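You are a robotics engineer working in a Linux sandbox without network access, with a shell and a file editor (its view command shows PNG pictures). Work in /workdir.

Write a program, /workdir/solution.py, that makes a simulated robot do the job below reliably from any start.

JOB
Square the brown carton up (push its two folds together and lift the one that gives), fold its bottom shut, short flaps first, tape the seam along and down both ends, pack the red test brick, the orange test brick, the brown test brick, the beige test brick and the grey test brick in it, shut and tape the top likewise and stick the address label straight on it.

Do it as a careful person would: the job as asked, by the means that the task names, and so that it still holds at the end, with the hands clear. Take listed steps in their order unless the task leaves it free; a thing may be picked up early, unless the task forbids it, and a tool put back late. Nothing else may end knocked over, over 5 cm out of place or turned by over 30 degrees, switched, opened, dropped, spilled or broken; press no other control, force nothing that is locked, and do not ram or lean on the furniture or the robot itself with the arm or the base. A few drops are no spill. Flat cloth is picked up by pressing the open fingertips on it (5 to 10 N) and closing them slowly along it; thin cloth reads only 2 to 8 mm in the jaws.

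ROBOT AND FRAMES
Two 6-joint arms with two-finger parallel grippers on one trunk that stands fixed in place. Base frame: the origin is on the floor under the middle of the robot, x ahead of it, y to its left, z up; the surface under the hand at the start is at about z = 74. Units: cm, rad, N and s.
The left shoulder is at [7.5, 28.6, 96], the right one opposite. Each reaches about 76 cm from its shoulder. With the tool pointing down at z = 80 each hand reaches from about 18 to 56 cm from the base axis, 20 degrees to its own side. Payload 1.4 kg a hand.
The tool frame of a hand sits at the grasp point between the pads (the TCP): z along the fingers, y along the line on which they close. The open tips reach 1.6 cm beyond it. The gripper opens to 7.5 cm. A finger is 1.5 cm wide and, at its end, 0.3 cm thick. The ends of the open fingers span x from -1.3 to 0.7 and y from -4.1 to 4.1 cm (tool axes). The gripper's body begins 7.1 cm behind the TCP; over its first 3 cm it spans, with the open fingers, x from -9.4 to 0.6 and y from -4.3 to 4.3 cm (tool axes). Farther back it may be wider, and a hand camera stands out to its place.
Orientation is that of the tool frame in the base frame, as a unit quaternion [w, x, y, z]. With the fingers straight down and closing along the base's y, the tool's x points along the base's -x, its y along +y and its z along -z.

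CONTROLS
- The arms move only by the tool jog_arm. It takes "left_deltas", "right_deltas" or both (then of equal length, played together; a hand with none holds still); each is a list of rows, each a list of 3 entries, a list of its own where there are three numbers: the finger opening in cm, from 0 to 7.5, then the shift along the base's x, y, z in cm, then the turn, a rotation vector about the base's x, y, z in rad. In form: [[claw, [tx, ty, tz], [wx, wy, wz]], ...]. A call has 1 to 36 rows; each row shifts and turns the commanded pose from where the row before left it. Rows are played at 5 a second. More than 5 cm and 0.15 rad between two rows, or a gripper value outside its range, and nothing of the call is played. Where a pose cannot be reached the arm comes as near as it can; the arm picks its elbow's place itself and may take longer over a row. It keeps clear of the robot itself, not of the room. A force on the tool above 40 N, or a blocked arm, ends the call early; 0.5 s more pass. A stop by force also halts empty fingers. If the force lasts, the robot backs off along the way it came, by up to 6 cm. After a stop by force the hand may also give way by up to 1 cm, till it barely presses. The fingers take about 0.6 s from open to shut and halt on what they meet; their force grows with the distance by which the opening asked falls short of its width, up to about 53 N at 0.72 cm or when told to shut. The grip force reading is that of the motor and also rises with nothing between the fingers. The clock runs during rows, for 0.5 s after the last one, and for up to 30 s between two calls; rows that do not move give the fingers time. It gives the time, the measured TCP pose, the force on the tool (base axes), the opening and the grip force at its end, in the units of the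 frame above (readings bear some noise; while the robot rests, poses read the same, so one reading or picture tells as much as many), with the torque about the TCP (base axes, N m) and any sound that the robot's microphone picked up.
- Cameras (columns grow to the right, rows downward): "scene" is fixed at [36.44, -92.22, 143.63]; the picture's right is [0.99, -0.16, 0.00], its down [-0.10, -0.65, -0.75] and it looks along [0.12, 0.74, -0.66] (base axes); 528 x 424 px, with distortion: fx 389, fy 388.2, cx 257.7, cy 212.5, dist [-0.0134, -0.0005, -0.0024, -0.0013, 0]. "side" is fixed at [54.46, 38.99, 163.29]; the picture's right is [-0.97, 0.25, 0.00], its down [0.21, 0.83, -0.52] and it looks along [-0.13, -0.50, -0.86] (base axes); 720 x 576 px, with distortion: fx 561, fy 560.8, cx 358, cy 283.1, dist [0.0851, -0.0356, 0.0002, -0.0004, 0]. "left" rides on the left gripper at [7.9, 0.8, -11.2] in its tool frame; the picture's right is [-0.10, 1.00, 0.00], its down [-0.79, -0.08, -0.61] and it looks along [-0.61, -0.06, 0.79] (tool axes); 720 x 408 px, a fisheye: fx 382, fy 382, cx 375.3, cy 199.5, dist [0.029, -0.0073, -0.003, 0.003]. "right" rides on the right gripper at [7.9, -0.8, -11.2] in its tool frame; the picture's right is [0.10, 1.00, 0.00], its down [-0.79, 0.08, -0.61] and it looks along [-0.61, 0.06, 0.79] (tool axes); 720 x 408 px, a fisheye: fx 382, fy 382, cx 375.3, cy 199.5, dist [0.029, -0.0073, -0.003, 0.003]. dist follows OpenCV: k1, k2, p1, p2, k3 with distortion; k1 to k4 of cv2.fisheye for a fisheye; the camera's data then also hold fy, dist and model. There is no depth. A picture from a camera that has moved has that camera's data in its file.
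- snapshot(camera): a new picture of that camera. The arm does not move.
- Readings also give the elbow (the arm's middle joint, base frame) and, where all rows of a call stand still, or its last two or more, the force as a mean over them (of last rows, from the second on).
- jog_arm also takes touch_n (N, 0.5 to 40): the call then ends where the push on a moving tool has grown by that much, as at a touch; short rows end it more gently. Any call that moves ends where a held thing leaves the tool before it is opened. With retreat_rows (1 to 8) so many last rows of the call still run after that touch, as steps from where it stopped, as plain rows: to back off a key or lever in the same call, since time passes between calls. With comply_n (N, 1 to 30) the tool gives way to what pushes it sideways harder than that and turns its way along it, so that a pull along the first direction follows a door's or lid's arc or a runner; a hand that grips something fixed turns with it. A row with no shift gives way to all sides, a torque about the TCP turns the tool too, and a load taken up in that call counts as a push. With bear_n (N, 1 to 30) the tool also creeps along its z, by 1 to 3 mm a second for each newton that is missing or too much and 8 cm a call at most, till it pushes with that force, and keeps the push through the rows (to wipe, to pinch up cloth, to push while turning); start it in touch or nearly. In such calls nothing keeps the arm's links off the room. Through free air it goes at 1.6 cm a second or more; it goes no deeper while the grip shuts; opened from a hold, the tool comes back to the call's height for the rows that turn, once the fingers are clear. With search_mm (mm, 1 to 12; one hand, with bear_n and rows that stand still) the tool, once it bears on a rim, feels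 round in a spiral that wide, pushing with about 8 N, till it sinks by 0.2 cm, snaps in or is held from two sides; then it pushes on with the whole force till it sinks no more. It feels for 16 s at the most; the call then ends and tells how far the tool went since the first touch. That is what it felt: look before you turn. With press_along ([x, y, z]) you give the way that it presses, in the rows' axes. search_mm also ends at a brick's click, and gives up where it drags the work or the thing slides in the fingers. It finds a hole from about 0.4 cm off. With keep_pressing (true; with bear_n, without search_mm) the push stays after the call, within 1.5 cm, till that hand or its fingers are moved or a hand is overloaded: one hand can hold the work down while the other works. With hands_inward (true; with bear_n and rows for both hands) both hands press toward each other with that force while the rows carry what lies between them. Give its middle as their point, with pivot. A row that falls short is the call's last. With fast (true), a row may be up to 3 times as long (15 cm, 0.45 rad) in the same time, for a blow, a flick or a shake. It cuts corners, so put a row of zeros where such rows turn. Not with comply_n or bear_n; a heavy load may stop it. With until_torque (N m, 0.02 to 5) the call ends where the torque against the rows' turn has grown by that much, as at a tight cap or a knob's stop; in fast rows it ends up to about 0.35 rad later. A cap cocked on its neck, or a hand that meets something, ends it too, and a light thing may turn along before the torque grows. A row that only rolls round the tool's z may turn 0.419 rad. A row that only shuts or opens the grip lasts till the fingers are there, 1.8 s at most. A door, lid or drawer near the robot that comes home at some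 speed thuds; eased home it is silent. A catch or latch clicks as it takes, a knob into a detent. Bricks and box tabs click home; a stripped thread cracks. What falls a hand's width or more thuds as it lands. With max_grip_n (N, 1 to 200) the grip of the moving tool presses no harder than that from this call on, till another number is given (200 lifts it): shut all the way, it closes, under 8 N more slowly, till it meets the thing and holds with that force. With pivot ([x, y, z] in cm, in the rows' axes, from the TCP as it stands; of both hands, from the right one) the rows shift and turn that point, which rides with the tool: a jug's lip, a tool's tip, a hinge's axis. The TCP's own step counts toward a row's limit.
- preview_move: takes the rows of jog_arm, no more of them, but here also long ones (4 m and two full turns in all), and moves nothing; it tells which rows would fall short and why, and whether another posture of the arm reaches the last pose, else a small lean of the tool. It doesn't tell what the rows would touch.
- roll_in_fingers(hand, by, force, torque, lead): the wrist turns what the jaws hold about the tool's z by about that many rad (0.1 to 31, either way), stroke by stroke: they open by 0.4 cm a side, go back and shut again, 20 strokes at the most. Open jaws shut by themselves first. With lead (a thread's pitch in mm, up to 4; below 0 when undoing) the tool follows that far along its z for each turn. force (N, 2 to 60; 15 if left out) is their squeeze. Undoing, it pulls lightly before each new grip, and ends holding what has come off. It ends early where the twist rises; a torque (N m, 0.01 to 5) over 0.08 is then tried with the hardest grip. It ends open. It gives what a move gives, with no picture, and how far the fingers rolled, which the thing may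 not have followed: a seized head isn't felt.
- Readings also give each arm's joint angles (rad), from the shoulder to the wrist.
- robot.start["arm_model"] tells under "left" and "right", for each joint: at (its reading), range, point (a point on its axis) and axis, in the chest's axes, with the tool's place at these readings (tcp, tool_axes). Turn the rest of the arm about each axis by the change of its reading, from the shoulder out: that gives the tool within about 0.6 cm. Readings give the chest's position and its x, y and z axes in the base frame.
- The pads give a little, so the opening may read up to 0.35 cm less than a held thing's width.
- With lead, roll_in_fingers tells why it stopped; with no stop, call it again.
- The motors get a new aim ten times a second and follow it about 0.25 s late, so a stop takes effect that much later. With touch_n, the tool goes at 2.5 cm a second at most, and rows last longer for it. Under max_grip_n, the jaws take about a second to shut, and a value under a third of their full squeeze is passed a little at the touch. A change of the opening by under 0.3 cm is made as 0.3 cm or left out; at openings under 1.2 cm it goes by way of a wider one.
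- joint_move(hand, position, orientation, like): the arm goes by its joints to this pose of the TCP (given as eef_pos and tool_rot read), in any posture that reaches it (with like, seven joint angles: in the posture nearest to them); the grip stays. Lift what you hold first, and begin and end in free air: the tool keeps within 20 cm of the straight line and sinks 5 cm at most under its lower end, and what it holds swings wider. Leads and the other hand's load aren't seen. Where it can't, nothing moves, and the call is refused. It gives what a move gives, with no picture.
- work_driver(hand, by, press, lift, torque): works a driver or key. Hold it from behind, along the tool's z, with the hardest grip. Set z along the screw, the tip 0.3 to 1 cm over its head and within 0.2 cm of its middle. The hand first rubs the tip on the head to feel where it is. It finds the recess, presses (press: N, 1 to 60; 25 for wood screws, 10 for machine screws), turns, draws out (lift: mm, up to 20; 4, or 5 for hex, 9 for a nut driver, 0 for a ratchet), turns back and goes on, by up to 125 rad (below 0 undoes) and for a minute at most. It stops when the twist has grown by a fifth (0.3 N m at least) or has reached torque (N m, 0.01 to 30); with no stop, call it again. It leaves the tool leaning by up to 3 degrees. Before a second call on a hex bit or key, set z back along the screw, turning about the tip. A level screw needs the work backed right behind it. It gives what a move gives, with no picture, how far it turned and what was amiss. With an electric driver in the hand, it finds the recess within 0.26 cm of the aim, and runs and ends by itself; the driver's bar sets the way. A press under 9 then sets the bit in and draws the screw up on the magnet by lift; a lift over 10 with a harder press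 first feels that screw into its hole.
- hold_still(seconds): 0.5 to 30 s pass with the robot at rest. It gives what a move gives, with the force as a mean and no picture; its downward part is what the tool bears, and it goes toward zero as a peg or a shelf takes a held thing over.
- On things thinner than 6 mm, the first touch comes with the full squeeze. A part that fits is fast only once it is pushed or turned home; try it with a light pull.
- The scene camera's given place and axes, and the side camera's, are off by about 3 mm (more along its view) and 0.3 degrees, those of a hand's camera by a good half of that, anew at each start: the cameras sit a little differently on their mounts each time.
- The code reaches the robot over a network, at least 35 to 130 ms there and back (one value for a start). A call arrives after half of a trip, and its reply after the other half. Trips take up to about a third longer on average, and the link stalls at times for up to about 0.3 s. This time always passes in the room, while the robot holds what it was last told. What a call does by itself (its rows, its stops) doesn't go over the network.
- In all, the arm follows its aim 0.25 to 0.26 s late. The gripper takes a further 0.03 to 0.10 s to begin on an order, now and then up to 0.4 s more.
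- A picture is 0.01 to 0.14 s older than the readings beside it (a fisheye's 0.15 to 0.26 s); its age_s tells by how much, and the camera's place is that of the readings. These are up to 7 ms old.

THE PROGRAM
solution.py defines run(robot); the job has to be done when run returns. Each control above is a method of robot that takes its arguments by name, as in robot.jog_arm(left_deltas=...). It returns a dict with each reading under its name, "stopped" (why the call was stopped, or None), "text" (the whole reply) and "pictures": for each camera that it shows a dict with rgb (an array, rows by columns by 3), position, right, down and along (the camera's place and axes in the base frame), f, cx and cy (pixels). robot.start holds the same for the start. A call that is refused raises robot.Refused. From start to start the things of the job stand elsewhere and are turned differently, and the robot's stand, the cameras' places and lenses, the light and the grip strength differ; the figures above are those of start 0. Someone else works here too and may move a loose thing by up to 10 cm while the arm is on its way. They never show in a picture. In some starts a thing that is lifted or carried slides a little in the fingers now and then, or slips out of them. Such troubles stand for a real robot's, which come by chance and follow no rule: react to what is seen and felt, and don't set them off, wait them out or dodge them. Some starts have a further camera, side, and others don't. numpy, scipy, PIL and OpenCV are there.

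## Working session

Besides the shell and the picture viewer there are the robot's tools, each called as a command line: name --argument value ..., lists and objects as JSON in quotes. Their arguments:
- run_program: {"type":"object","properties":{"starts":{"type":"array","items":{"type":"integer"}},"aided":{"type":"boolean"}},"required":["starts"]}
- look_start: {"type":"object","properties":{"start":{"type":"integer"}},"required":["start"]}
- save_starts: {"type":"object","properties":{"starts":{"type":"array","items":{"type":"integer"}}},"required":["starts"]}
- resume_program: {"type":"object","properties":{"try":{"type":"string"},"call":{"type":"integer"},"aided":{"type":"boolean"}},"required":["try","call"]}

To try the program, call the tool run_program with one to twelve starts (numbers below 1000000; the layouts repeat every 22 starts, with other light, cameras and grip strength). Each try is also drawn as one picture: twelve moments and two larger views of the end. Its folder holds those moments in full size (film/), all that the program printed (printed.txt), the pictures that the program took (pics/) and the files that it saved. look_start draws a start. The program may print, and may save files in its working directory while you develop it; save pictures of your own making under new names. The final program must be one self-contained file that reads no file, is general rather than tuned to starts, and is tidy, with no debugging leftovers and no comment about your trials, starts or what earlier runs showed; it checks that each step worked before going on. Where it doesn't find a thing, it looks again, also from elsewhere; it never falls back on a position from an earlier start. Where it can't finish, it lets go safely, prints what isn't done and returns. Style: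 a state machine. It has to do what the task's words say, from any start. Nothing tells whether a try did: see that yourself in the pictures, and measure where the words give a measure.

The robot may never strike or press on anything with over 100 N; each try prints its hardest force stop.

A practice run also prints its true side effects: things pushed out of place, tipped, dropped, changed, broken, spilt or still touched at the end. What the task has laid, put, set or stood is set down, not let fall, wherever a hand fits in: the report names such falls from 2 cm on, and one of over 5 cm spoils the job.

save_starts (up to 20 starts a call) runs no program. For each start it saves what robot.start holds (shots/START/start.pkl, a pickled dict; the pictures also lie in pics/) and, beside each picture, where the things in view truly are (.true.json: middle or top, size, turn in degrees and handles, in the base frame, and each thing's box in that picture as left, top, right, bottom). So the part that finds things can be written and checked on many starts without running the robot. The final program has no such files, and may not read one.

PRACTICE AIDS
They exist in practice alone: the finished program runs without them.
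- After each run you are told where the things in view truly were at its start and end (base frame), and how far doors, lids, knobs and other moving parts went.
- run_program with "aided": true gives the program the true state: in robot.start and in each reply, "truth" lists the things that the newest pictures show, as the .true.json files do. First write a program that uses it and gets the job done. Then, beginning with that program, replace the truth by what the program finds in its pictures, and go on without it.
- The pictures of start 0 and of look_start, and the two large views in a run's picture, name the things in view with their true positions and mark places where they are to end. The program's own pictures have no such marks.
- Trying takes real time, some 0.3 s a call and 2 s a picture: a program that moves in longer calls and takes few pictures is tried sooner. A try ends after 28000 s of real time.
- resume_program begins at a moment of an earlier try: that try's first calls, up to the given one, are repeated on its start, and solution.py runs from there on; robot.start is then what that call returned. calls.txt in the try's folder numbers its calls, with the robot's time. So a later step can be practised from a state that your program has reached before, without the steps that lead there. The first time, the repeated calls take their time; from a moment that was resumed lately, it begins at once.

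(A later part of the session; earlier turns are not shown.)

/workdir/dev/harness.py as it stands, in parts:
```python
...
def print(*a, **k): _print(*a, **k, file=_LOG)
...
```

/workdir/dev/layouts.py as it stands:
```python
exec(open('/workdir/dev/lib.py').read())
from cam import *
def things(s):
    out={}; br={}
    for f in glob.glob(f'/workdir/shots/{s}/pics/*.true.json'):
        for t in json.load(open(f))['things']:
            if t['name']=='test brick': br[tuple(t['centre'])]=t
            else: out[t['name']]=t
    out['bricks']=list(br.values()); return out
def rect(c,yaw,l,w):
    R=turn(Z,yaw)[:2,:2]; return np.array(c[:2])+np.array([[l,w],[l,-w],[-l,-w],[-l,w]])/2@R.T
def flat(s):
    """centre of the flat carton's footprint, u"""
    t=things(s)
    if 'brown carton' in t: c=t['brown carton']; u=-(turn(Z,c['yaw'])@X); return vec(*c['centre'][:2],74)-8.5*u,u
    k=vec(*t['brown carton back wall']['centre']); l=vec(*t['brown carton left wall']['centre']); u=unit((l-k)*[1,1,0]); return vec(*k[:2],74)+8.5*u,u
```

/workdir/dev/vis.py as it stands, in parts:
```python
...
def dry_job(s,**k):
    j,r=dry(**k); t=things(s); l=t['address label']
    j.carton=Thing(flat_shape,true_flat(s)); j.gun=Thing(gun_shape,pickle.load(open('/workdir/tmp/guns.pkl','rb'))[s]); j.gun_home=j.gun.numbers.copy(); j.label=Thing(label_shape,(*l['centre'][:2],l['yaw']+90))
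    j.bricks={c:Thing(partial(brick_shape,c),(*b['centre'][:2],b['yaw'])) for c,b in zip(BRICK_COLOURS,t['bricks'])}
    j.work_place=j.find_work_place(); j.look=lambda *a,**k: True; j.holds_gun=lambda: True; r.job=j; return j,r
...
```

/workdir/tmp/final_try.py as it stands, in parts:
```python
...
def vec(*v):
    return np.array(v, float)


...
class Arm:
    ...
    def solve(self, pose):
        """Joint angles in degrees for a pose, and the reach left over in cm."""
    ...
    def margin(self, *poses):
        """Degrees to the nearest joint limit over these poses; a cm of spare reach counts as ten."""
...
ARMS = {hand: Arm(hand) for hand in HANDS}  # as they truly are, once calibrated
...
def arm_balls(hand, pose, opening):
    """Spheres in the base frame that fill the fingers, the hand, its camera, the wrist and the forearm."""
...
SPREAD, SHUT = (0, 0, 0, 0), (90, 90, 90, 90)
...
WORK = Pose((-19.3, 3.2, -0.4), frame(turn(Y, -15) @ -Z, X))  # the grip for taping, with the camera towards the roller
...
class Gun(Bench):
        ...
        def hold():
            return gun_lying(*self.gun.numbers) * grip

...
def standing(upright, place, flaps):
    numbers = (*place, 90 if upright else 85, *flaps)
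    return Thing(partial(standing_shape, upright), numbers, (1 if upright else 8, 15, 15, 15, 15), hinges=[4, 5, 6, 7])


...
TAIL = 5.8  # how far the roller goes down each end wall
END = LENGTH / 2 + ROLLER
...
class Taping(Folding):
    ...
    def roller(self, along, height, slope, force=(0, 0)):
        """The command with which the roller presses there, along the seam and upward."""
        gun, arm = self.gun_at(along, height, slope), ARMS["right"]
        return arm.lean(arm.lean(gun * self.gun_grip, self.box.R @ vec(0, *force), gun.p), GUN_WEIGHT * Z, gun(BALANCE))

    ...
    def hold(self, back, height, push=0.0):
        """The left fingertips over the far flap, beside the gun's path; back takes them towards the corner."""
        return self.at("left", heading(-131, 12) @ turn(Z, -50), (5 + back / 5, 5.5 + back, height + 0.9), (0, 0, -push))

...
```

run_program --starts '[326,329,368,308]'

```text
start 326: the program ran to its end; ended at 1441 s after 644 calls; force stops 0; side effects: none; picture: runs/087_start326/film.png
truly, at the start (base frame, cm): brown carton middle [46.7, -13.8, 74.2], turned -94.0 degrees; test brick middle [46.8, 5.0, 75.6], turned -30.0 degrees; brown carton inside top [42.3, -13.4, 82.8], turned -94.0 degrees; test brick middle [45.5, 15.4, 75.6], turned 154.0 degrees; test brick middle [62.2, 5.4, 75.6], turned 173.0 degrees; test brick middle [40.9, 26.4, 75.6], turned -47.0 degrees; test brick middle [57.5, 31.9, 75.6], turned 131.0 degrees; address label middle [63.1, 16.6, 81.5], turned -98.0 degrees; brown carton left bottom flap middle [38.0, -9.6, 74.9], turned to 0.0 degrees (shut 90.0, open 0.0); brown carton front bottom flap middle [37.4, -13.1, 74.2], turned to 0.0 degrees (shut 90.0, open 0.0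); brown carton left wall middle [47.0, -10.3, 74.9], turned to 2.0 degrees (shut 90.0, open 0.0); brown carton back bottom flap middle [36.1, -30.0, 75.2], turned to 0.0 degrees (shut 90.0, open 0.0); brown carton left top flap middle [56.0, -10.9, 74.9], turned to 0.0 degrees (shut 90.0, open 0.0); brown carton right bottom flap middle [36.2, -33.5, 74.5], turned to -0.0 degrees (shut 90.0, open 0.0); brown carton back wall middle [45.5, -30.7, 75.2], turned to 178.0 degrees (shut 90.0, open 0.0); brown carton front top flap middle [56.1, -14.5, 74.2], turned to 0.0 degrees (shut 90.0, open 0.0)
truly, at the end (base frame, cm): brown carton middle [50.8, -19.1, 79.2], turned -57.0 degrees; test brick middle [45.5, -17.7, 76.3], turned 122.0 degrees; brown carton inside top [43.5, -23.9, 74.8], turned -57.0 degrees; test brick middle [52.2, -25.4, 76.3], turned 124.0 degrees; test brick middle [48.2, -27.9, 76.3], turned 124.0 degrees; test brick middle [43.6, -31.3, 76.3], turned -56.0 degrees; test brick middle [39.6, -21.8, 76.3], turned -57.0 degrees; address label middle [46.6, -21.3, 84.5], turned -145.0 degrees; brown carton back top flap middle [40.1, -26.6, 84.3], turned to 89.9 degrees (shut 90.0, open 0.0); brown carton back wall middle [36.5, -29.0, 79.2], turned to 91.1 degrees (shut 90.0, open 0.0); brown carton right top flap middle [47.9, -30.7, 83.9], turned to 90.0 degrees (shut 90.0, open 0.0); brown carton right wall middle [50.3, -34.2, 79.2], turned to 88.9 degrees (shut 90.0, open 0.0); brown carton front top flap middle [47.2, -21.5, 84.3], turned to 90.2 degrees (shut 90.0, open 0.0); brown carton left top flap middle [39.3, -17.5, 83.9], turned to 90.0 degrees (shut 90.0, open 0.0); brown carton back bottom flap middle [40.1, -26.6, 74.2], turned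 to 90.0 degrees (shut 90.0, open 0.0); label feeder middle [65.7, 16.3, 77.7], turned -98.0 degrees
truly, parts that move: brown carton left bottom flap turns from 90 (shut) to 0 (open) degrees: 0 at the start, 0 to 156.6 on the way, 89.7 at the end; brown carton front bottom flap turns from 90 (shut) to 0 (open) degrees: 0 at the start, -2.9 to 90.4 on the way, 90 at the end; brown carton left wall turns from 90 (shut) to 0 (open) degrees: 2 at the start, 2 to 98.8 on the way, 88.9 at the end; brown carton back bottom flap turns from 90 (shut) to 0 (open) degrees: 0 at the start, -8.2 to 90.3 on the way, 90 at the end; brown carton left top flap turns from 90 (shut) to 0 (open) degrees: 0 at the start, 0 to 133.3 on the way, 90 at the end; brown carton right bottom flap turns from 90 (shut) to 0 (open) degrees: -0 at the start, -0.7 to 138.2 on the way, 89.7 at the end; brown carton back wall turns from 90 (shut) to 0 (open) degrees: 178 at the start, 45 to 178 on the way, 91.1 at the end; brown carton front top flap turns from 90 (shut) to 0 (open) degrees: 0 at the start, -14.5 to 90.3 on the way, 90.2 at the end
0 s: survey
26 s: clear_gun
71 s: slide_carton
87 s: open_carton
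126 s: square
165 s: stand_up
201 s: stage_gun
201 s: crease_flaps
238 s: short_flaps
308 s: long_flaps
  long_flaps: the carton has strayed from the work place
316 s: shift_carton
348 s: long_flaps
384 s: shut_flaps
425 s: tape
546 s: stow_gun
567 s: check_tape
588 s: lay_over
616 s: stand_upright
650 s: pack
674 s: put_brick
704 s: pack
720 s: set_brick
729 s: pack
748 s: put_brick
765 s: pack
784 s: set_brick
794 s: pack
812 s: put_brick
830 s: pack
847 s: set_brick
856 s: pack
875 s: put_brick
891 s: pack
908 s: set_brick
922 s: pack
943 s: put_brick
971 s: pack
971 s: spread_flaps
994 s: short_flaps
1063 s: long_flaps
1124 s: shut_flaps
1161 s: tape
1273 s: stow_gun
1294 s: check_tape
1314 s: fetch_label
1334 s: stick_label
1374 s: rub_label
1411 s: return_gun
The carton is packed, taped and labelled.

start 329: the program ran to its end; ended at 1473 s after 648 calls; force stops 0; side effects: none; picture: runs/087_start329/film.png
truly, at the start (base frame, cm): brown carton middle [44.0, -8.7, 74.2], turned -74.0 degrees; test brick middle [37.5, 13.2, 75.6], turned 7.0 degrees; brown carton inside top [39.7, -10.0, 82.8], turned -74.0 degrees; test brick middle [34.8, 23.5, 75.6], turned -75.0 degrees; test brick middle [47.0, 14.0, 75.6], turned -88.0 degrees; test brick middle [34.4, 34.5, 75.6], turned 139.0 degrees; test brick middle [49.8, 39.7, 75.6], turned -85.0 degrees; address label middle [56.0, 26.0, 81.5], turned -110.0 degrees; brown carton left bottom flap middle [34.4, -7.8, 74.9], turned to 0.0 degrees (shut 90.0, open 0.0); brown carton front bottom flap middle [35.0, -11.3, 74.2], turned to 0.0 degrees (shut 90.0, open 0.0); brown carton left wall middle [43.0, -5.3, 74.9], turned to 2.0 degrees (shut 90.0, open 0.0); brown carton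 left top flap middle [51.7, -2.8, 74.9], turned to 0.0 degrees (shut 90.0, open 0.0); brown carton back bottom flap middle [39.7, -27.6, 75.2], turned to 0.0 degrees (shut 90.0, open 0.0); brown carton front top flap middle [53.0, -6.1, 74.2], turned to 0.0 degrees (shut 90.0, open 0.0); label feeder middle [58.5, 25.1, 77.7], turned -110.0 degrees; brown carton back wall middle [48.7, -25.0, 75.2], turned to 178.0 degrees (shut 90.0, open 0.0)
truly, at the end (base frame, cm): brown carton middle [50.8, -20.1, 79.2], turned -58.0 degrees; test brick middle [51.5, -26.7, 76.3], turned -64.0 degrees; brown carton inside top [43.5, -24.7, 74.8], turned -58.0 degrees; test brick middle [47.9, -29.4, 76.3], turned 119.0 degrees; test brick middle [43.6, -32.8, 76.3], turned -59.0 degrees; test brick middle [45.2, -18.6, 76.3], turned 117.0 degrees; test brick middle [39.9, -22.2, 76.3], turned 120.0 degrees; address label middle [47.0, -22.1, 84.5], turned -148.0 degrees; brown carton back top flap middle [39.9, -27.2, 84.3], turned to 89.9 degrees (shut 90.0, open 0.0); brown carton right top flap middle [47.7, -31.5, 83.9], turned to 90.0 degrees (shut 90.0, open 0.0); brown carton back wall middle [36.3, -29.5, 79.2], turned to 91.1 degrees (shut 90.0, open 0.0); label feeder middle [58.5, 25.1, 77.7], turned -110.0 degrees; brown carton right wall middle [50.0, -35.1, 79.2], turned to 88.9 degrees (shut 90.0, open 0.0); red tape gun middle [52.2, -53.3, 76.9], turned -13.0 degrees; brown carton front top flap middle [47.2, -22.3, 84.3], turned to 90.3 degrees (shut 90.0, open 0.0); brown carton left top flap middle [39.5, -18.1, 83.9], turned to 90.0 degrees (shut 90.0, open 0.0)
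truly, parts that move: brown carton left bottom flap turns from 90 (shut) to 0 (open) degrees: 0 at the start, 0 to 152.4 on the way, 89.7 at the end; brown carton front bottom flap turns from 90 (shut) to 0 (open) degrees: 0 at the start, -4.2 to 90.4 on the way, 90 at the end; brown carton left wall turns from 90 (shut) to 0 (open) degrees: 2 at the start, 2 to 107.8 on the way, 88.9 at the end; brown carton left top flap turns from 90 (shut) to 0 (open) degrees: 0 at the start, 0 to 133.2 on the way, 90 at the end; brown carton back bottom flap turns from 90 (shut) to 0 (open) degrees: 0 at the start, -8.2 to 90.5 on the way, 90 at the end; brown carton front top flap turns from 90 (shut) to 0 (open) degrees: 0 at the start, -15.8 to 90.3 on the way, 90.3 at the end; brown carton back wall turns from 90 (shut) to 0 (open) degrees: 178 at the start, 45 to 178 on the way, 91.1 at the end; brown carton right bottom flap turns from 90 (shut) to 0 (open) degrees: -0 at the start, -2.6 to 159.9 on the way, 89.7 at the end
0 s: survey
27 s: clear_gun
67 s: slide_carton
85 s: open_carton
126 s: square
166 s: stand_up
204 s: stage_gun
204 s: crease_flaps
238 s: short_flaps
313 s: long_flaps
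  long_flaps: the carton has strayed from the work place
321 s: shift_carton
352 s: long_flaps
389 s: shut_flaps
423 s: tape
541 s: stow_gun
561 s: check_tape
582 s: lay_over
609 s: stand_upright
645 s: pack
666 s: put_brick
684 s: pack
702 s: set_brick
714 s: pack
734 s: put_brick
758 s: pack
776 s: set_brick
788 s: pack
807 s: put_brick
828 s: pack
  pack: the brick is not in the hand
847 s: seek_bricks
869 s: pack
890 s: set_brick
901 s: pack
917 s: put_brick
938 s: pack
957 s: set_brick
971 s: pack
990 s: put_brick
1009 s: pack
1009 s: spread_flaps
1031 s: short_flaps
1097 s: long_flaps
1159 s: shut_flaps
1194 s: tape
1308 s: stow_gun
1328 s: check_tape
1348 s: fetch_label
1371 s: stick_label
1405 s: rub_label
1443 s: return_gun
The carton is packed, taped and labelled.

start 368: the program ran to its end; ended at 655 s after 299 calls; force stops 0; side effects: none; picture: runs/087_start368/film.png
truly, at the start (base frame, cm): brown carton middle [45.1, -23.4, 74.2], turned -77.0 degrees; test brick middle [37.1, 27.7, 75.6], turned -15.0 degrees; brown carton inside top [40.7, -24.4, 82.8], turned -77.0 degrees; test brick middle [40.3, 5.7, 75.6], turned -17.0 degrees; test brick middle [28.6, -3.7, 75.6], turned 31.0 degrees; test brick middle [34.7, 14.3, 75.6], turned -9.0 degrees; test brick middle [47.9, 17.0, 75.6], turned -171.0 degrees; address label middle [54.4, 1.0, 81.5], turned -111.0 degrees; brown carton left bottom flap middle [35.5, -22.0, 74.9], turned to 0.0 degrees (shut 90.0, open 0.0); brown carton front bottom flap middle [36.0, -25.5, 74.2], turned to 0.0 degrees (shut 90.0, open 0.0); brown carton left wall middle [44.3, -19.9, 74.9], turned to 2.0 degrees (shut 90.0, open 0.0); brown carton left top flap middle [53.0,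 -17.9, 74.9], turned to 0.0 degrees (shut 90.0, open 0.0); brown carton front top flap middle [54.2, -21.2, 74.2], turned to 0.0 degrees (shut 90.0, open 0.0); label feeder middle [56.8, 0.0, 77.7], turned -111.0 degrees; brown carton back bottom flap middle [39.9, -42.1, 75.2], turned to 0.0 degrees (shut 90.0, open 0.0); brown carton back wall middle [49.0, -39.9, 75.2], turned to 178.0 degrees (shut 90.0, open 0.0)
truly, at the end (base frame, cm): brown carton middle [32.5, -34.3, 74.2], turned -20.0 degrees; test brick middle [37.1, 27.7, 75.6], turned -15.0 degrees; brown carton inside top [31.0, -38.5, 82.8], turned -20.0 degrees; test brick middle [40.3, 5.7, 75.6], turned -17.0 degrees; test brick middle [28.6, -3.7, 75.6], turned 31.0 degrees; test brick middle [34.7, 14.3, 75.6], turned -9.0 degrees; test brick middle [47.9, 17.0, 75.6], turned -171.0 degrees; address label middle [54.4, 1.0, 81.5], turned -111.0 degrees; brown carton back wall middle [33.1, -34.5, 91.5], turned to 92.2 degrees (shut 90.0, open 0.0); brown carton back bottom flap middle [31.4, -39.3, 87.2], turned to 90.2 degrees (shut 90.0, open 0.0); brown carton right bottom flap middle [38.6, -41.5, 83.0], turned to 90.2 degrees (shut 90.0, open 0.0); brown carton left bottom flap middle [23.9, -36.0, 82.7], turned to 90.9 degrees (shut 90.0, open 0.0); brown carton back top flap middle [36.3, -25.7, 91.4], turned to 1.2 degrees (shut 90.0, open 0.0); brown carton front bottom flap middle [30.8, -39.0, 78.5], turned to 90.3 degrees (shut 90.0, open 0.0); brown carton right wall middle [44.3, -38.5, 82.9], turned to 87.8 degrees (shut 90.0, open 0.0); brown carton left wall middle [21.4, -30.2, 82.9], turned to 87.8 degrees (shut 90.0, open 0.0)
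truly, parts that move: brown carton left bottom flap turns from 90 (shut) to 0 (open) degrees: 0 at the start, 0 to 152.7 on the way, 90.9 at the end; brown carton front bottom flap turns from 90 (shut) to 0 (open) degrees: 0 at the start, -3.9 to 90.4 on the way, 90.3 at the end; brown carton left wall turns from 90 (shut) to 0 (open) degrees: 2 at the start, 2 to 103.7 on the way, 87.8 at the end; brown carton left top flap turns from 90 (shut) to 0 (open) degrees: 0 at the start, 0 to 1.2 on the way, 0.4 at the end; brown carton front top flap turns from 90 (shut) to 0 (open) degrees: 0 at the start, 0 to 2.2 on the way, 1.3 at the end; brown carton back bottom flap turns from 90 (shut) to 0 (open) degrees: 0 at the start, -17.3 to 90.3 on the way, 90.2 at the end; brown carton back wall turns from 90 (shut) to 0 (open) degrees: 178 at the start, 45 to 178 on the way, 92.2 at the end; brown carton right bottom flap turns from 90 (shut) to 0 (open) degrees: -0 at the start, -1.5 to 152.6 on the way, 90.2 at the end
0 s: survey
25 s: clear_gun
67 s: slide_carton
84 s: open_carton
123 s: square
162 s: stand_up
194 s: stage_gun
219 s: crease_flaps
252 s: short_flaps
  short_flaps: the short flaps do not stay down
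317 s: short_flaps
386 s: long_flaps
422 s: shut_flaps
455 s: tape
  tape: the taping was stopped
546 s: seek_carton
584 s: tape
584 s: shut_flaps
  shut_flaps: the carton has strayed from the work place
584 s: shift_carton
  shift_carton: the left arm did not get through
604 s: shift_carton
  shift_carton: the left arm did not get through
611 s: shift_carton
  shift_carton: the left arm did not get through
618 s: shift_carton
  shift_carton: the left arm did not get through
624 s: shift_carton
  shift_carton: the left arm did not get through
631 s: shift_carton
  shift_carton: the left arm did not get through
637 s: shift_carton
  shift_carton: the left arm did not get through
Gave up at shift_carton. Not done: shutting and taping the bottom, packing the red brick, packing the orange brick, packing the brown brick, packing the beige brick, packing the grey brick, shutting and taping the top, sticking the label on, putting the tape gun back.

start 308: the program ran to its end; ended at 1396 s after 623 calls; force stops 0; side effects: none; picture: runs/087_start308/film.png
truly, at the start (base frame, cm): brown carton middle [46.6, -28.2, 74.2], turned -61.0 degrees; test brick middle [32.8, -7.7, 75.6], turned -122.0 degrees; brown carton inside top [42.7, -30.3, 82.8], turned -61.0 degrees; test brick middle [44.5, -3.2, 75.6], turned -171.0 degrees; test brick middle [46.0, 20.8, 75.6], turned 151.0 degrees; test brick middle [36.4, 11.6, 75.6], turned -100.0 degrees; test brick middle [45.9, 7.2, 75.6], turned -55.0 degrees; address label middle [58.7, -6.2, 81.5], turned -91.0 degrees; brown carton left bottom flap middle [37.0, -29.4, 74.9], turned to 0.0 degrees (shut 90.0, open 0.0); brown carton front bottom flap middle [38.3, -32.7, 74.2], turned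 to 0.0 degrees (shut 90.0, open 0.0); brown carton left wall middle [44.9, -25.1, 74.9], turned to 2.0 degrees (shut 90.0, open 0.0); brown carton left top flap middle [52.8, -20.8, 74.9], turned to 0.0 degrees (shut 90.0, open 0.0); brown carton front top flap middle [54.8, -23.7, 74.2], turned to 0.0 degrees (shut 90.0, open 0.0); brown carton back bottom flap middle [46.5, -47.6, 75.2], turned to 0.0 degrees (shut 90.0, open 0.0); brown carton back wall middle [54.7, -43.1, 75.2], turned to 178.0 degrees (shut 90.0, open 0.0); brown carton right bottom flap middle [48.5, -50.5, 74.5], turned to -0.0 degrees (shut 90.0, open 0.0)
truly, at the end (base frame, cm): brown carton middle [50.8, -20.3, 79.2], turned -56.0 degrees; test brick middle [52.4, -26.9, 76.3], turned 124.0 degrees; brown carton inside top [43.6, -25.2, 74.8], turned -56.0 degrees; test brick middle [48.0, -29.5, 76.3], turned 120.0 degrees; test brick middle [43.0, -32.1, 76.3], turned 123.0 degrees; test brick middle [44.5, -19.1, 76.3], turned -59.0 degrees; test brick middle [39.4, -22.9, 76.3], turned -57.0 degrees; address label middle [47.4, -22.2, 84.6], turned -149.0 degrees; brown carton back top flap middle [40.2, -27.9, 84.3], turned to 89.9 degrees (shut 90.0, open 0.0); brown carton back wall middle [36.6, -30.3, 79.2], turned to 91.1 degrees (shut 90.0, open 0.0); brown carton right top flap middle [48.0, -31.9, 83.9], turned to 90.0 degrees (shut 90.0, open 0.0); brown carton right wall middle [50.5, -35.4, 79.2], turned to 88.9 degrees (shut 90.0, open 0.0); brown carton front top flap middle [47.2, -22.7, 84.3], turned to 90.3 degrees (shut 90.0, open 0.0); brown carton left top flap middle [39.4, -18.7, 83.9], turned to 90.0 degrees (shut 90.0, open 0.0); brown carton back bottom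 flap middle [40.2, -27.9, 74.2], turned to 90.0 degrees (shut 90.0, open 0.0); red tape gun middle [53.6, -68.5, 76.9], turned 29.0 degrees
truly, parts that move: brown carton left bottom flap turns from 90 (shut) to 0 (open) degrees: 0 at the start, 0 to 150.8 on the way, 89.7 at the end; brown carton front bottom flap turns from 90 (shut) to 0 (open) degrees: 0 at the start, -1.2 to 90.3 on the way, 90 at the end; brown carton left wall turns from 90 (shut) to 0 (open) degrees: 2 at the start, 2 to 135 on the way, 88.9 at the end; brown carton left top flap turns from 90 (shut) to 0 (open) degrees: 0 at the start, 0 to 133.3 on the way, 90 at the end; brown carton front top flap turns from 90 (shut) to 0 (open) degrees: 0 at the start, -14.7 to 90.3 on the way, 90.3 at the end; brown carton back bottom flap turns from 90 (shut) to 0 (open) degrees: 0 at the start, -10.6 to 90.3 on the way, 90 at the end; brown carton back wall turns from 90 (shut) to 0 (open) degrees: 178 at the start, 45 to 178 on the way, 91.1 at the end; brown carton right bottom flap turns from 90 (shut) to 0 (open) degrees: -0 at the start, -0.3 to 153.5 on the way, 89.7 at the end
0 s: survey
25 s: clear_gun
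67 s: slide_carton
85 s: open_carton
128 s: square
172 s: stand_up
205 s: stage_gun
228 s: crease_flaps
259 s: short_flaps
325 s: long_flaps
362 s: shut_flaps
397 s: tape
515 s: stow_gun
534 s: check_tape
555 s: lay_over
582 s: stand_upright
619 s: pack
637 s: put_brick
659 s: pack
  pack: the brick is not in the hand
677 s: seek_bricks
700 s: pack
728 s: put_brick
747 s: pack
763 s: set_brick
775 s: pack
792 s: put_brick
810 s: pack
828 s: set_brick
838 s: pack
857 s: put_brick
875 s: pack
891 s: set_brick
902 s: pack
921 s: put_brick
938 s: pack
938 s: spread_flaps
961 s: short_flaps
1026 s: long_flaps
1088 s: shut_flaps
1126 s: tape
1240 s: stow_gun
1258 s: check_tape
1279 s: fetch_label
1300 s: stick_label
1330 s: rub_label
1367 s: return_gun
The carton is packed, taped and labelled.
```

```bash
cd /workdir; d(){ awk -v a=$2 -v b=$3 '$2>a && $2<b {printf "%s:%.1f%s ", $1, $2-p, ($4=="snapshot"?"s":"")} {p=$2}' runs/$1/calls.txt; echo; }; d 087_start368 480 590; d 087_start308 425 520; ls runs/087_start368/pics | grep scene.png | tail -9 | tr '\n' ' '; python3 - <<'E'
from PIL import Image
import glob
f=sorted(glob.glob('/workdir/runs/087_start368/pics/*_scene.png'))[-5:]; g=sorted(glob.glob('/workdir/runs/087_start368/pics/*_right.png'))[-6:]; l=sorted(glob.glob('/workdir/runs/087_start368/pics/*_left.png'))[-5:]
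print(f,g,l)
W=Image.new('RGB',(1584,1024))
for i,x in enumerate(f[-3:]): W.paste(Image.open(x).resize((528,424)),(528*i,0))
for i,x in enumerate([g[-4],g[-3],g[-1]]): W.paste(Image.open(x).resize((528,300)),(528*i,424))
for i,x in enumerate(l[-3:]): W.paste(Image.open(x).resize((528,300)),(528*i,724))
W.save('/workdir/tmp/v368.png')
fs=['086_start322','086_start357','087_start326','087_start329','087_start308']
W=Image.new('RGB',(1920,900))
for i,x in enumerate(fs): W.paste(Image.open(f'/workdir/runs/{x}/film.png').crop((0,200,1280,1000)).resize((640,400)),(640*(i%3),450*(i//3)))
W.save('/workdir/tmp/vok.png')
E
```

```text
209:5.3 210:0.9 211:1.4 212:0.0s 213:0.1s 214:0.1s 215:2.8 216:3.6 217:3.2 218:2.3 219:2.6 220:4.0 221:1.0 222:2.5 223:6.4 224:3.0 225:4.2 226:2.1 227:2.0 228:3.0 229:0.0s 230:0.1s 231:0.1s 232:4.3 233:5.3 234:5.2 235:2.4 236:0.7 237:1.6 238:1.5 239:9.4 240:7.6 241:1.0 242:2.7 243:1.4 244:1.8 245:0.0s 246:2.9 247:6.7 248:1.0 249:0.1s 250:0.0s 251:0.1s 
190:0.2s 191:0.0s 192:3.1 193:3.6 194:3.2 195:2.2 196:2.6 197:4.2 198:1.0 199:2.6 200:6.4 201:2.8 202:4.2 203:1.0 204:2.2 205:2.0 206:3.0 207:0.1s 208:0.1s 209:0.1s 210:4.3 211:5.4 212:5.2 213:2.8 214:1.0 215:1.0 216:0.1s 217:0.1s 218:0.1s 219:2.4 220:3.0 221:3.2 222:2.2 223:1.8 224:2.4 225:4.2 226:3.4 227:2.8 
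173_scene.png 193_scene.png 199_scene.png 217_scene.png 222_scene.png 228_scene.png 243_scene.png 261_scene.png 282_scene.png ['/workdir/runs/087_start368/pics/222_scene.png', '/workdir/runs/087_start368/pics/228_scene.png', '/workdir/runs/087_start368/pics/243_scene.png', '/workdir/runs/087_start368/pics/261_scene.png', '/workdir/runs/087_start368/pics/282_scene.png'] ['/workdir/runs/087_start368/pics/230_right.png', '/workdir/runs/087_start368/pics/234_right.png', '/workdir/runs/087_start368/pics/245_right.png', '/workdir/runs/087_start368/pics/263_right.png', '/workdir/runs/087_start368/pics/278_right.png', '/workdir/runs/087_start368/pics/284_right.png'] ['/workdir/runs/087_start368/pics/223_left.png', '/workdir/runs/087_start368/pics/229_left.png', '/workdir/runs/087_start368/pics/244_left.png', '/workdir/runs/087_start368/pics/262_left.png', '/workdir/runs/087_start368/pics/283_left.png']
```

View /workdir/tmp/v368.png

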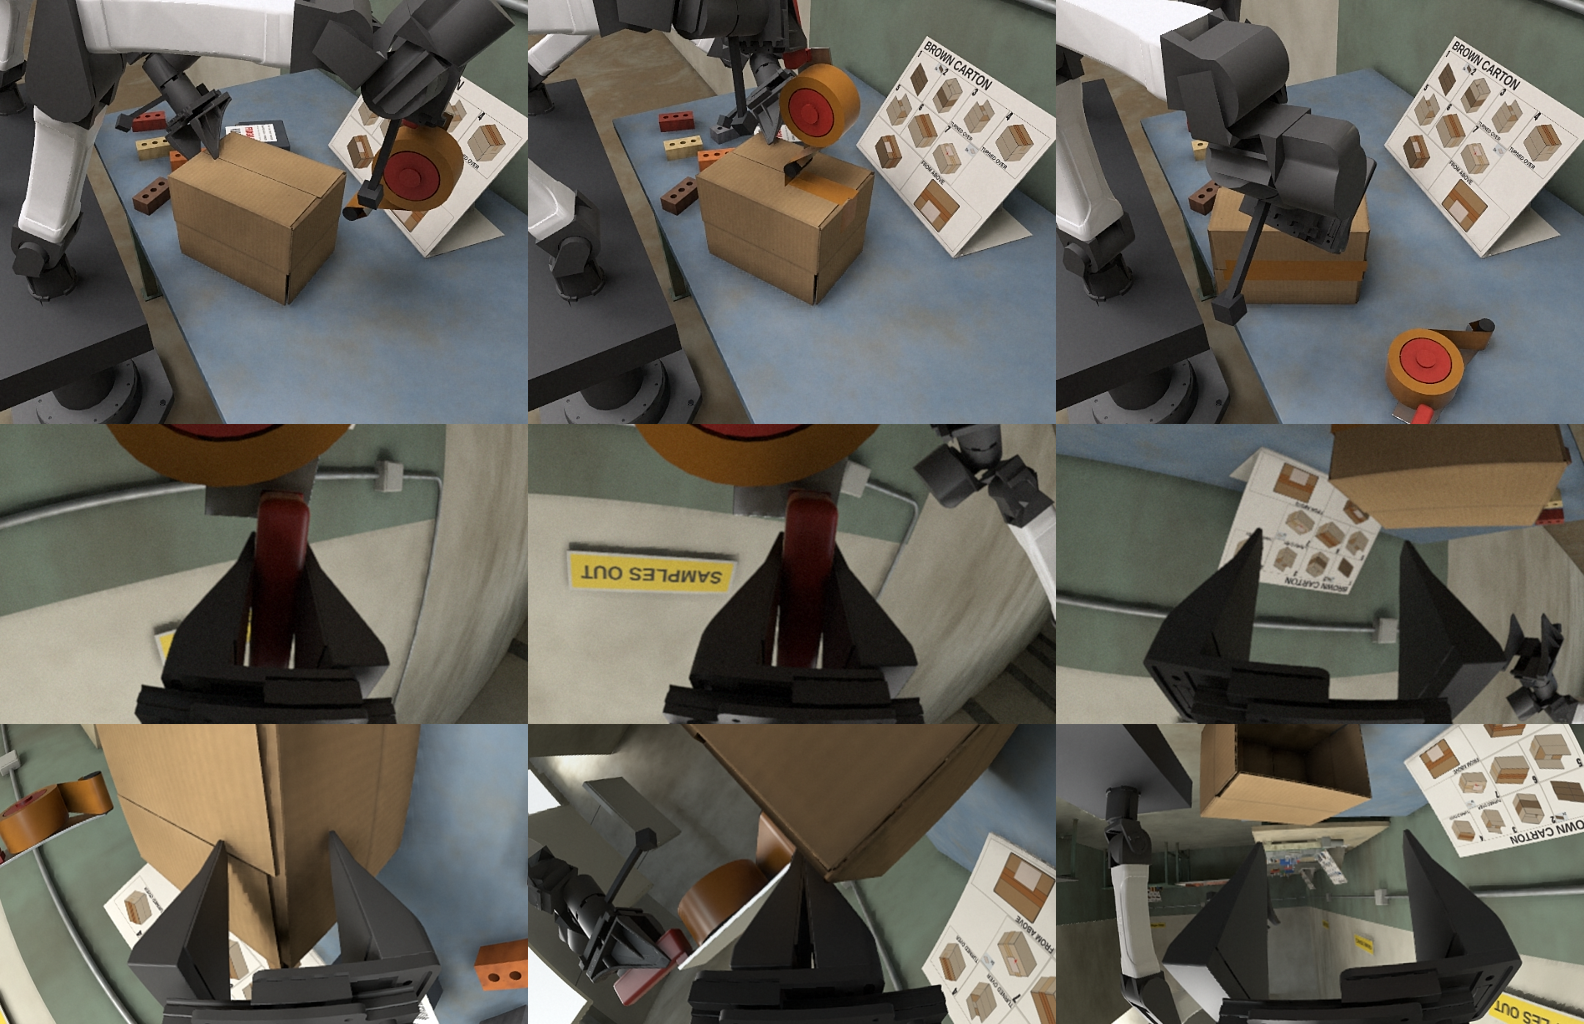

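View /workdir/runs/087_start368/film.png

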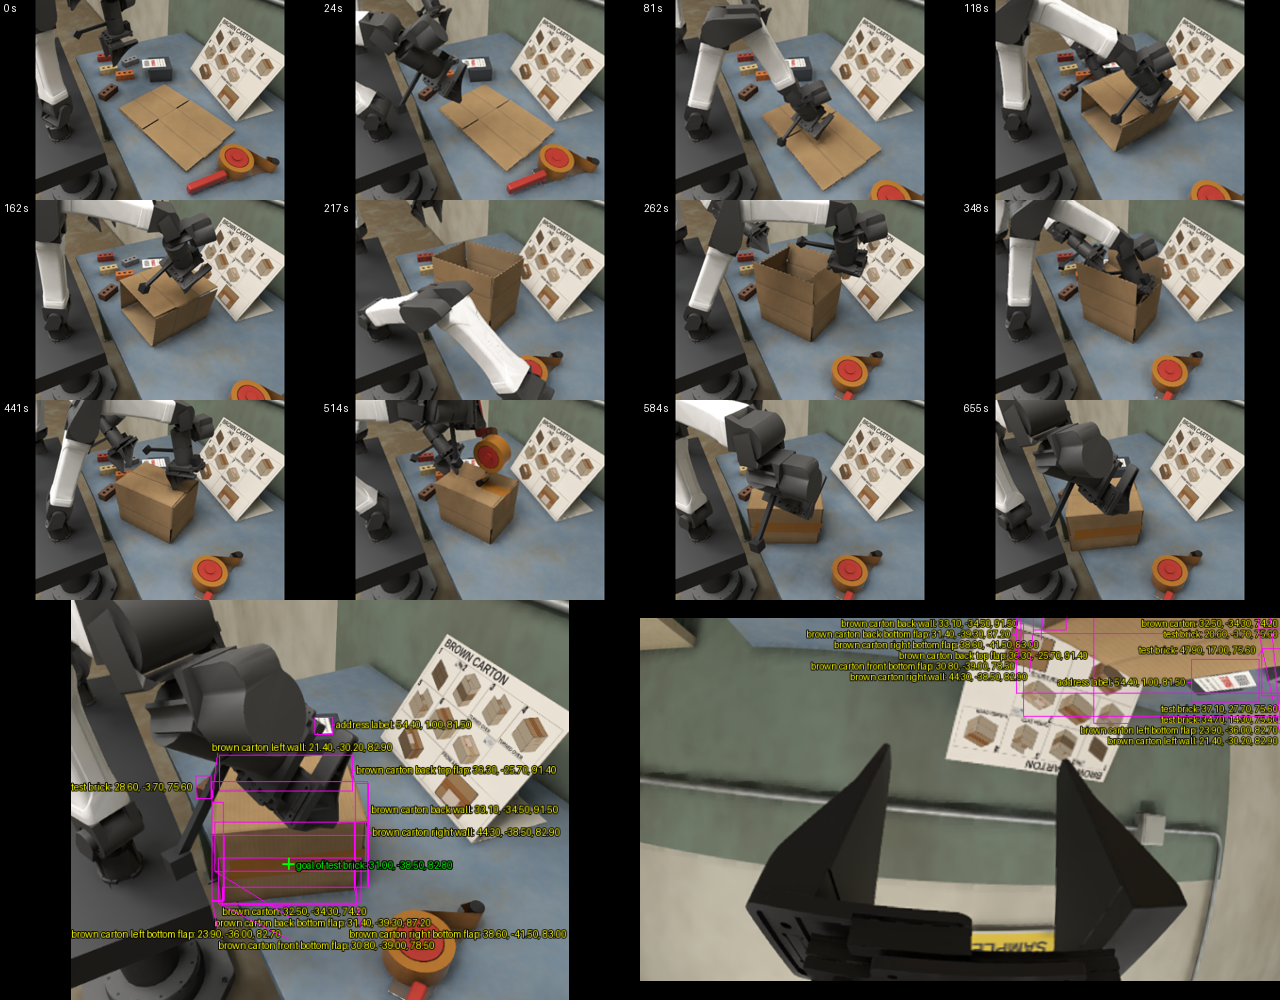

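```bash
cd /workdir; cat > tmp/t103.py <<'E'
exec(open('/workdir/dev/vis.py').read())
j,r=dry_job(16); j.gun_grip=WORK
def info(R,L):
    a,b=arm_balls('right',R,0),arm_balls('left',L,0); D=np.linalg.norm(a[:,None,:3]-b[:,:3],axis=2)-a[:,3:]-b[:,3]; i,k=np.unravel_index(D.argmin(),D.shape); return '%.1f(%d,%d/%d)'%(D.min(),i-len(a),k-len(b),len(a))
for up in (False,True):
  for d in ((0,0,0),(-2,0,0),(2,0,0),(0,2,0),(0,-2,0),(0,0,4),(0,0,-4),(-1.5,1.5,4)):
    j.upright=up; j.carton=standing(up,vec(43.5,-26,33)+d,SHUT)
    out=[]
    for st in ((11.4,1.37,42,(.3,-6)),(END+1.2,1.6,40),(END,-TAIL,40,(-5.5,0)),(END+1.2,1.6,46)):
        R=j.roller(*st); out.append('m%.0f '%ARMS['right'].margin(R)+' '.join(info(R,j.hold(b,0)) for b in (1.5,3)))
    print(up,d,round(ARMS['left'].margin(j.hold(1.5,0))),' | '.join(out))
j.upright=False; j.carton=standing(False,vec(43.5,-26,33),SHUT); R=j.roller(END+1.2,1.6,40); print(R.p, ARMS['right'].solve(R), ARMS['left'].solve(j.hold(1.5,0)), j.hold(1.5,0).p)
E
python3 tmp/t103.py; grep -h "would meet\|out of reach" runs/07[5-9]*/log.txt runs/08*/log.txt | cut -c1-250 | tail; sed -n 1,200p dev/harness.py | grep -n "def \|RESUME" ; cat exps/e83.py | head -40; grep -h -E "roll \[14.7" runs/08[0-3]*/log.txt | cut -c1-170 | head -12
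```

```text
False (0, 0, 0) 27 m39 10.0(-104,-12/106) 10.7(-104,-12/106) | m34 8.9(-104,-11/106) 9.5(-104,-11/106) | m28 11.2(-104,-14/106) 10.7(-106,-29/106) | m39 10.0(-104,-11/106) 10.6(-104,-11/106)
False (-2, 0, 0) 28 m39 10.2(-104,-12/106) 10.9(-104,-12/106) | m30 9.1(-104,-11/106) 9.8(-104,-11/106) | m26 11.2(-106,-29/106) 10.7(-106,-29/106) | m35 10.1(-104,-11/106) 10.8(-104,-11/106)
False (2, 0, 0) 26 m40 9.8(-104,-12/106) 10.5(-104,-12/106) | m39 8.7(-104,-11/106) 9.3(-104,-11/106) | m29 11.0(-104,-13/106) 10.8(-106,-29/106) | m44 10.0(-104,-11/106) 10.6(-104,-11/106)
False (0, 2, 0) 26 m42 9.5(-104,-12/106) 10.2(-104,-12/106) | m33 8.3(-104,-11/106) 8.9(-104,-11/106) | m29 11.0(-104,-14/106) 10.7(-106,-29/106) | m38 9.3(-104,-11/106) 10.0(-104,-11/106)
False (0, -2, 0) 29 m37 10.5(-104,-12/106) 11.2(-104,-12/106) | m36 9.5(-104,-11/106) 10.1(-104,-11/106) | m25 11.3(-106,-29/106) 10.8(-106,-29/106) | m41 10.7(-104,-11/106) 11.3(-104,-11/106)
False (0, 0, 4) 32 m36 11.1(-104,-12/106) 11.8(-104,-12/106) | m37 10.1(-104,-11/106) 10.7(-104,-11/106) | m24 11.4(-106,-29/106) 10.8(-106,-29/106) | m42 11.1(-104,-11/106) 11.8(-104,-11/106)
False (0, 0, -4) 23 m41 8.9(-104,-12/106) 9.6(-104,-12/106) | m32 7.7(-104,-11/106) 8.3(-104,-11/106) | m28 10.4(-40,-10/106) 10.6(-106,-29/106) | m37 8.9(-104,-11/106) 9.5(-104,-11/106)
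False (-1.5, 1.5, 4) 31 m37 10.9(-104,-12/106) 11.5(-104,-12/106) | m32 9.9(-104,-11/106) 10.5(-104,-11/106) | m26 11.3(-106,-29/106) 10.7(-106,-29/106) | m37 10.8(-104,-11/106) 11.4(-104,-11/106)
True (0, 0, 0) 27 m24 9.9(-104,-12/106) 10.5(-104,-12/106) | m29 8.4(-104,-11/106) 9.0(-104,-11/106) | m18 11.2(-106,-29/106) 10.7(-106,-29/106) | m30 9.1(-104,-11/106) 9.7(-104,-11/106)
True (-2, 0, 0) 28 m23 10.1(-104,-12/106) 10.7(-104,-12/106) | m29 8.9(-104,-11/106) 9.5(-104,-11/106) | m17 11.2(-106,-29/106) 10.6(-106,-29/106) | m29 9.4(-104,-11/106) 10.0(-104,-11/106)
True (2, 0, 0) 26 m25 9.7(-104,-12/106) 10.3(-104,-12/106) | m30 8.0(-104,-11/106) 8.6(-104,-11/106) | m19 11.1(-104,-14/106) 10.7(-106,-29/106) | m31 8.9(-104,-11/106) 9.5(-104,-11/106)
True (0, 2, 0) 26 m27 9.5(-104,-12/106) 10.1(-104,-12/106) | m33 8.0(-104,-11/106) 8.6(-104,-11/106) | m22 11.1(-104,-14/106) 10.6(-106,-29/106) | m33 8.5(-104,-11/106) 9.2(-104,-11/106)
True (0, -2, 0) 29 m20 10.3(-104,-12/106) 10.9(-104,-12/106) | m26 8.8(-104,-11/106) 9.4(-104,-11/106) | m14 11.3(-105,-29/106) 10.7(-106,-29/106) | m27 9.6(-104,-11/106) 10.2(-104,-11/106)
True (0, 0, 4) 32 m20 10.9(-104,-12/106) 11.5(-104,-12/106) | m25 9.6(-104,-11/106) 10.2(-104,-11/106) | m12 11.3(-105,-29/106) 10.7(-106,-29/106) | m26 10.2(-104,-11/106) 10.8(-104,-11/106)
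True (0, 0, -4) 23 m28 8.8(-104,-12/106) 9.5(-104,-12/106) | m32 7.2(-104,-11/106) 7.8(-104,-11/106) | m23 10.9(-104,-14/106) 10.6(-106,-29/106) | m34 7.9(-104,-11/106) 8.6(-104,-11/106)
True (-1.5, 1.5, 4) 31 m21 10.8(-104,-12/106) 11.3(-104,-12/106) | m27 9.7(-104,-11/106) 10.2(-104,-11/106) | m15 11.2(-105,-29/106) 10.7(-106,-29/106) | m28 10.0(-104,-11/106) 10.6(-104,-11/106)
[ 29.12  -2.99 111.37] (array([ 74.6 , -19.51, 131.09, -10.61, 143.67, -41.29]), 24.75622567826107) (array([34.93, 53.03, 70.61, -8.5 , 29.3 , 27.74]), 6.219528143735616) [ 44.35 -15.69  93.93]
#422 t927 jog r p[ 38.4   4.3 102.3] F[-4. -6. -4.] w6.48 right hand out of reach, approached as far as the arm can: row 5 (row 5: joint 4 at its end (1 is at the shoulder); short by 1.1 cm and 0.07 rad)
#289 t651 jog r p[39.8  9.6 97.1] F[4. 5. 2.] w6.46 right hand out of reach, approached as far as the arm can: row 19 (row 19: joint 4 at its end (1 is at the shoulder); short by 1.1 cm and 0.07 rad)
#390 t880 jog r p[ 44.2 -12.   97.8] F[-9. -5. -5.] w6.46 right hand out of reach, approached as far as the arm can: row 8 (row 8: joint 4 at its end (1 is at the shoulder); short by 1.0 cm and 0.035 rad)
#318 t727 jog l p[ 33.4  44.6 108.7] F[-0. -4. -2.] w7.49 left hand out of reach, approached as far as the arm can: row 3 (row 3: joint 4 at its end (1 is at the shoulder); short by 0.6 cm and 0.0 rad)
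#388 t867 jog r p[46.7 -7.8 97.9] F[-6. -5. -4.] w6.47 right hand out of reach, approached as far as the arm can: row 6 (row 6: joint 4 at its end (1 is at the shoulder); short by 1.1 cm and 0.035 rad)
#423 t945 jog r p[43.1 -3.  97.3] F[-3. -4. -2.] w6.47 right hand out of reach, approached as far as the arm can: row 12 (row 12: joint 4 at its end (1 is at the shoulder); short by 1.1 cm and 0.035 rad)
#207 t478 jog r p[ 55.4 -50.4 117.8] F[ 3. -2. -4.] w2.16 right hand out of reach, approached as far as the arm can: row 12 (row 12: the arm is stretched; short by 1.2 cm and 0.07 rad)
#358 t814 jog r p[54.6 -5.6 98.4] F[-0. -1. -2.] w6.56 right hand out of reach, approached as far as the arm can: row 14 (row 14: joint 4 at its end (1 is at the shoulder); short by 0.5 cm and 0.052 rad)
#359 t815 jog r p[54.5 -4.4 98.1] F[-2.  0. -2.] w6.56 right hand out of reach, approached as far as the arm can: row 3 (row 3: joint 4 at its end (1 is at the shoulder); short by 0.7 cm and 0.052 rad)
#472 t1096 jog r p[ 43.5  -4.6 104.2] F[-8. -5. -5.] w6.48 right hand out of reach, approached as far as the arm can: row 20 (row 20: joint 4 at its end (1 is at the shoulder); short by 1.2 cm and 0.017 rad)
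8:def print(*a, **k): _print(*a, **k, file=_LOG)
13:    def __init__(self, robot):
16:    def __getattr__(self, name):
19:        def call(**kw):
38:    def flush(self):
43:    def dump(self):
48:def boot(robot):
50:    global RESUME
51:    if isinstance(RESUME, list):
52:        def miss(r):
55:        RESUME = min(RESUME, key=miss) if robot.start['time'] > 0 else None
56:    spy.which = RESUME
57:    if RESUME:
58:        spy.model, saved = _pk.load(open('/workdir/runs/%s/ckpt.pkl' % RESUME[0], 'rb'))
59:        spy.n = RESUME[1]; spy.saved = {k: v for k, v in saved.items() if k <= spy.n}
70:def T(spy, name):
75:def report(spy, tag='', cams=()):
91:def run(robot):
def experiment(spy, rig):
    job = make_job(spy, rig); note = job.note
    def more(tag, *a, **k):
        r = note(tag, *a, **k)
        if isinstance(tag, str) and tag.split()[0] in ('right', 'left', 'both', 'creased', 'rolled') and job.work_place is not None:
            b = true_box(spy, job)
            print('      box est', job.carton.numbers.round(1), 'true', b.p.round(1), '%.0f' % yaw_of(b), *(f"{h} tip {job.box.inv()(rig.pose(h)(TIP)).round(1)} aim {job.box.inv()(rig.aim[h](TIP)).round(1)} F {(job.box.R.T @ np.array(rig.last.get(h + '_mean force', rig.last[h + '_wrist_force']))).round()} q {rig.joints(h).round()}" for h in HANDS))
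        return r
    job.note = more
    spy.stop.update(states=('stand_up',), fails=5)
    state = job.work()
    if state == 'stand_up':
        job.work_place = job.find_work_place(); job.broken_off = 'stand_up'
        print('pinch', job.best_pinch(job.carton.numbers, WALL / 2 + FLAP, 16))
        spy.stop.update(states=('shut_flaps',), fails=4)
        state = job.work('shift_tube')
    print('== END', state, '#%d' % spy.n)
   #267 roll [14.7  1.6 40. ] -> [-0.3 15.5  0.3] rips 13 true [-0.3 14.7  0.8] h 39 axis [0.04 0.01] F [-3. -4. -7.] box [-0.1 -0.3] -0 left [5.5 7.4 0.2]
   #600 roll [14.7  1.6 40. ] -> [-0.3 15.7  0.7] rips 15 true [-0.5 14.7  1.1] h 39 axis [0.02 0.  ] F [-3. -4. -4.] box [ 0.3 -0.2] -0 left [ 5.   7.6 -0. ]
   #257 roll [14.7  1.6 40. ] -> [-0.2 15.3  0.5] rips 12 true [ 0.5 14.6  0.5] h 39 axis [0.04 0.01] F [-2. -4. -7.] box [-0.8 -0.4] 1 left [5.7 7.9 0.9]
   #569 roll [14.7  1.6 40. ] -> [-0.2 15.5  0.7] rips 14 true [ 0.1 14.5  0.9] h 38 axis [0.03 0.01] F [-4. -5. -5.] box [-0.4 -0.3] 0 left [5.7 7.4 0.6]
   #250 roll [14.7  1.6 40. ] -> [-0.5 15.3  0.3] rips 12 true [-0.7 14.5  1. ] h 39 axis [0.03 0.01] F [-3. -5. -7.] box [0.  0.4] 0 left [5.4 7.  0.3]
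   #555 roll [14.7  1.6 40. ] -> [-0.3 15.5  0.3] rips 13 true [-0.7 14.6  1.1] h 39 axis [0.04 0.  ] F [-3. -4. -4.] box [0.5 0.3] 1 left [4.9 6.8 0.1]
   #226 roll [14.7  1.6 40. ] -> [-0.2 15.7  0.4] rips 12 true [ 0.3 14.9  0.6] h 39 axis [0.02 0.  ] F [-3. -4. -6.] box [-0.3 -0.1] 1 left [5.6 7.3 1.2]
   #542 roll [14.7  1.6 40. ] -> [-0.5 15.5  0.2] rips 13 true [ 0.  14.6  0.9] h 38 axis [0.04 0.02] F [-4. -5. -4.] box [-0.3 -0.2] 1 left [5.7 7.4 0.9]
   #217 roll [14.7  1.6 40. ] -> [-0.7 15.7  0.2] rips 12 true [-0.2 15.1  0.4] h 40 axis [0.01 0.02] F [-2. -5. -5.] box [-0.5 -0.2] -0 left [5.8 7.4 0.9]
   #537 roll [14.7  1.6 40. ] -> [-0.4 15.6  0.3] rips 14 true [-0.2 14.8  0.6] h 40 axis [0.04 0.01] F [-3. -5. -5.] box [-0.1 -0.2] 1 left [5.5 7.2 0.8]
   #196 roll [14.7  1.6 40. ] -> [-0.6 15.1  0.9] rips 13 true [ 0.3 14.4  1.3] h 38 axis [0.05 0.02] F [-2. -4. -6.] box [-0.5 -0. ] 1 left [6.  6.8 0.6]
   #535 roll [14.7  1.6 40. ] -> [-0.3 15.5  0.5] rips 13 true [ 0.1 14.4  0.9] h 38 axis [0.04 0.01] F [-3. -6. -4.] box [-0.3 -0.2] 1 left [5.8 7.4 0.4]
```

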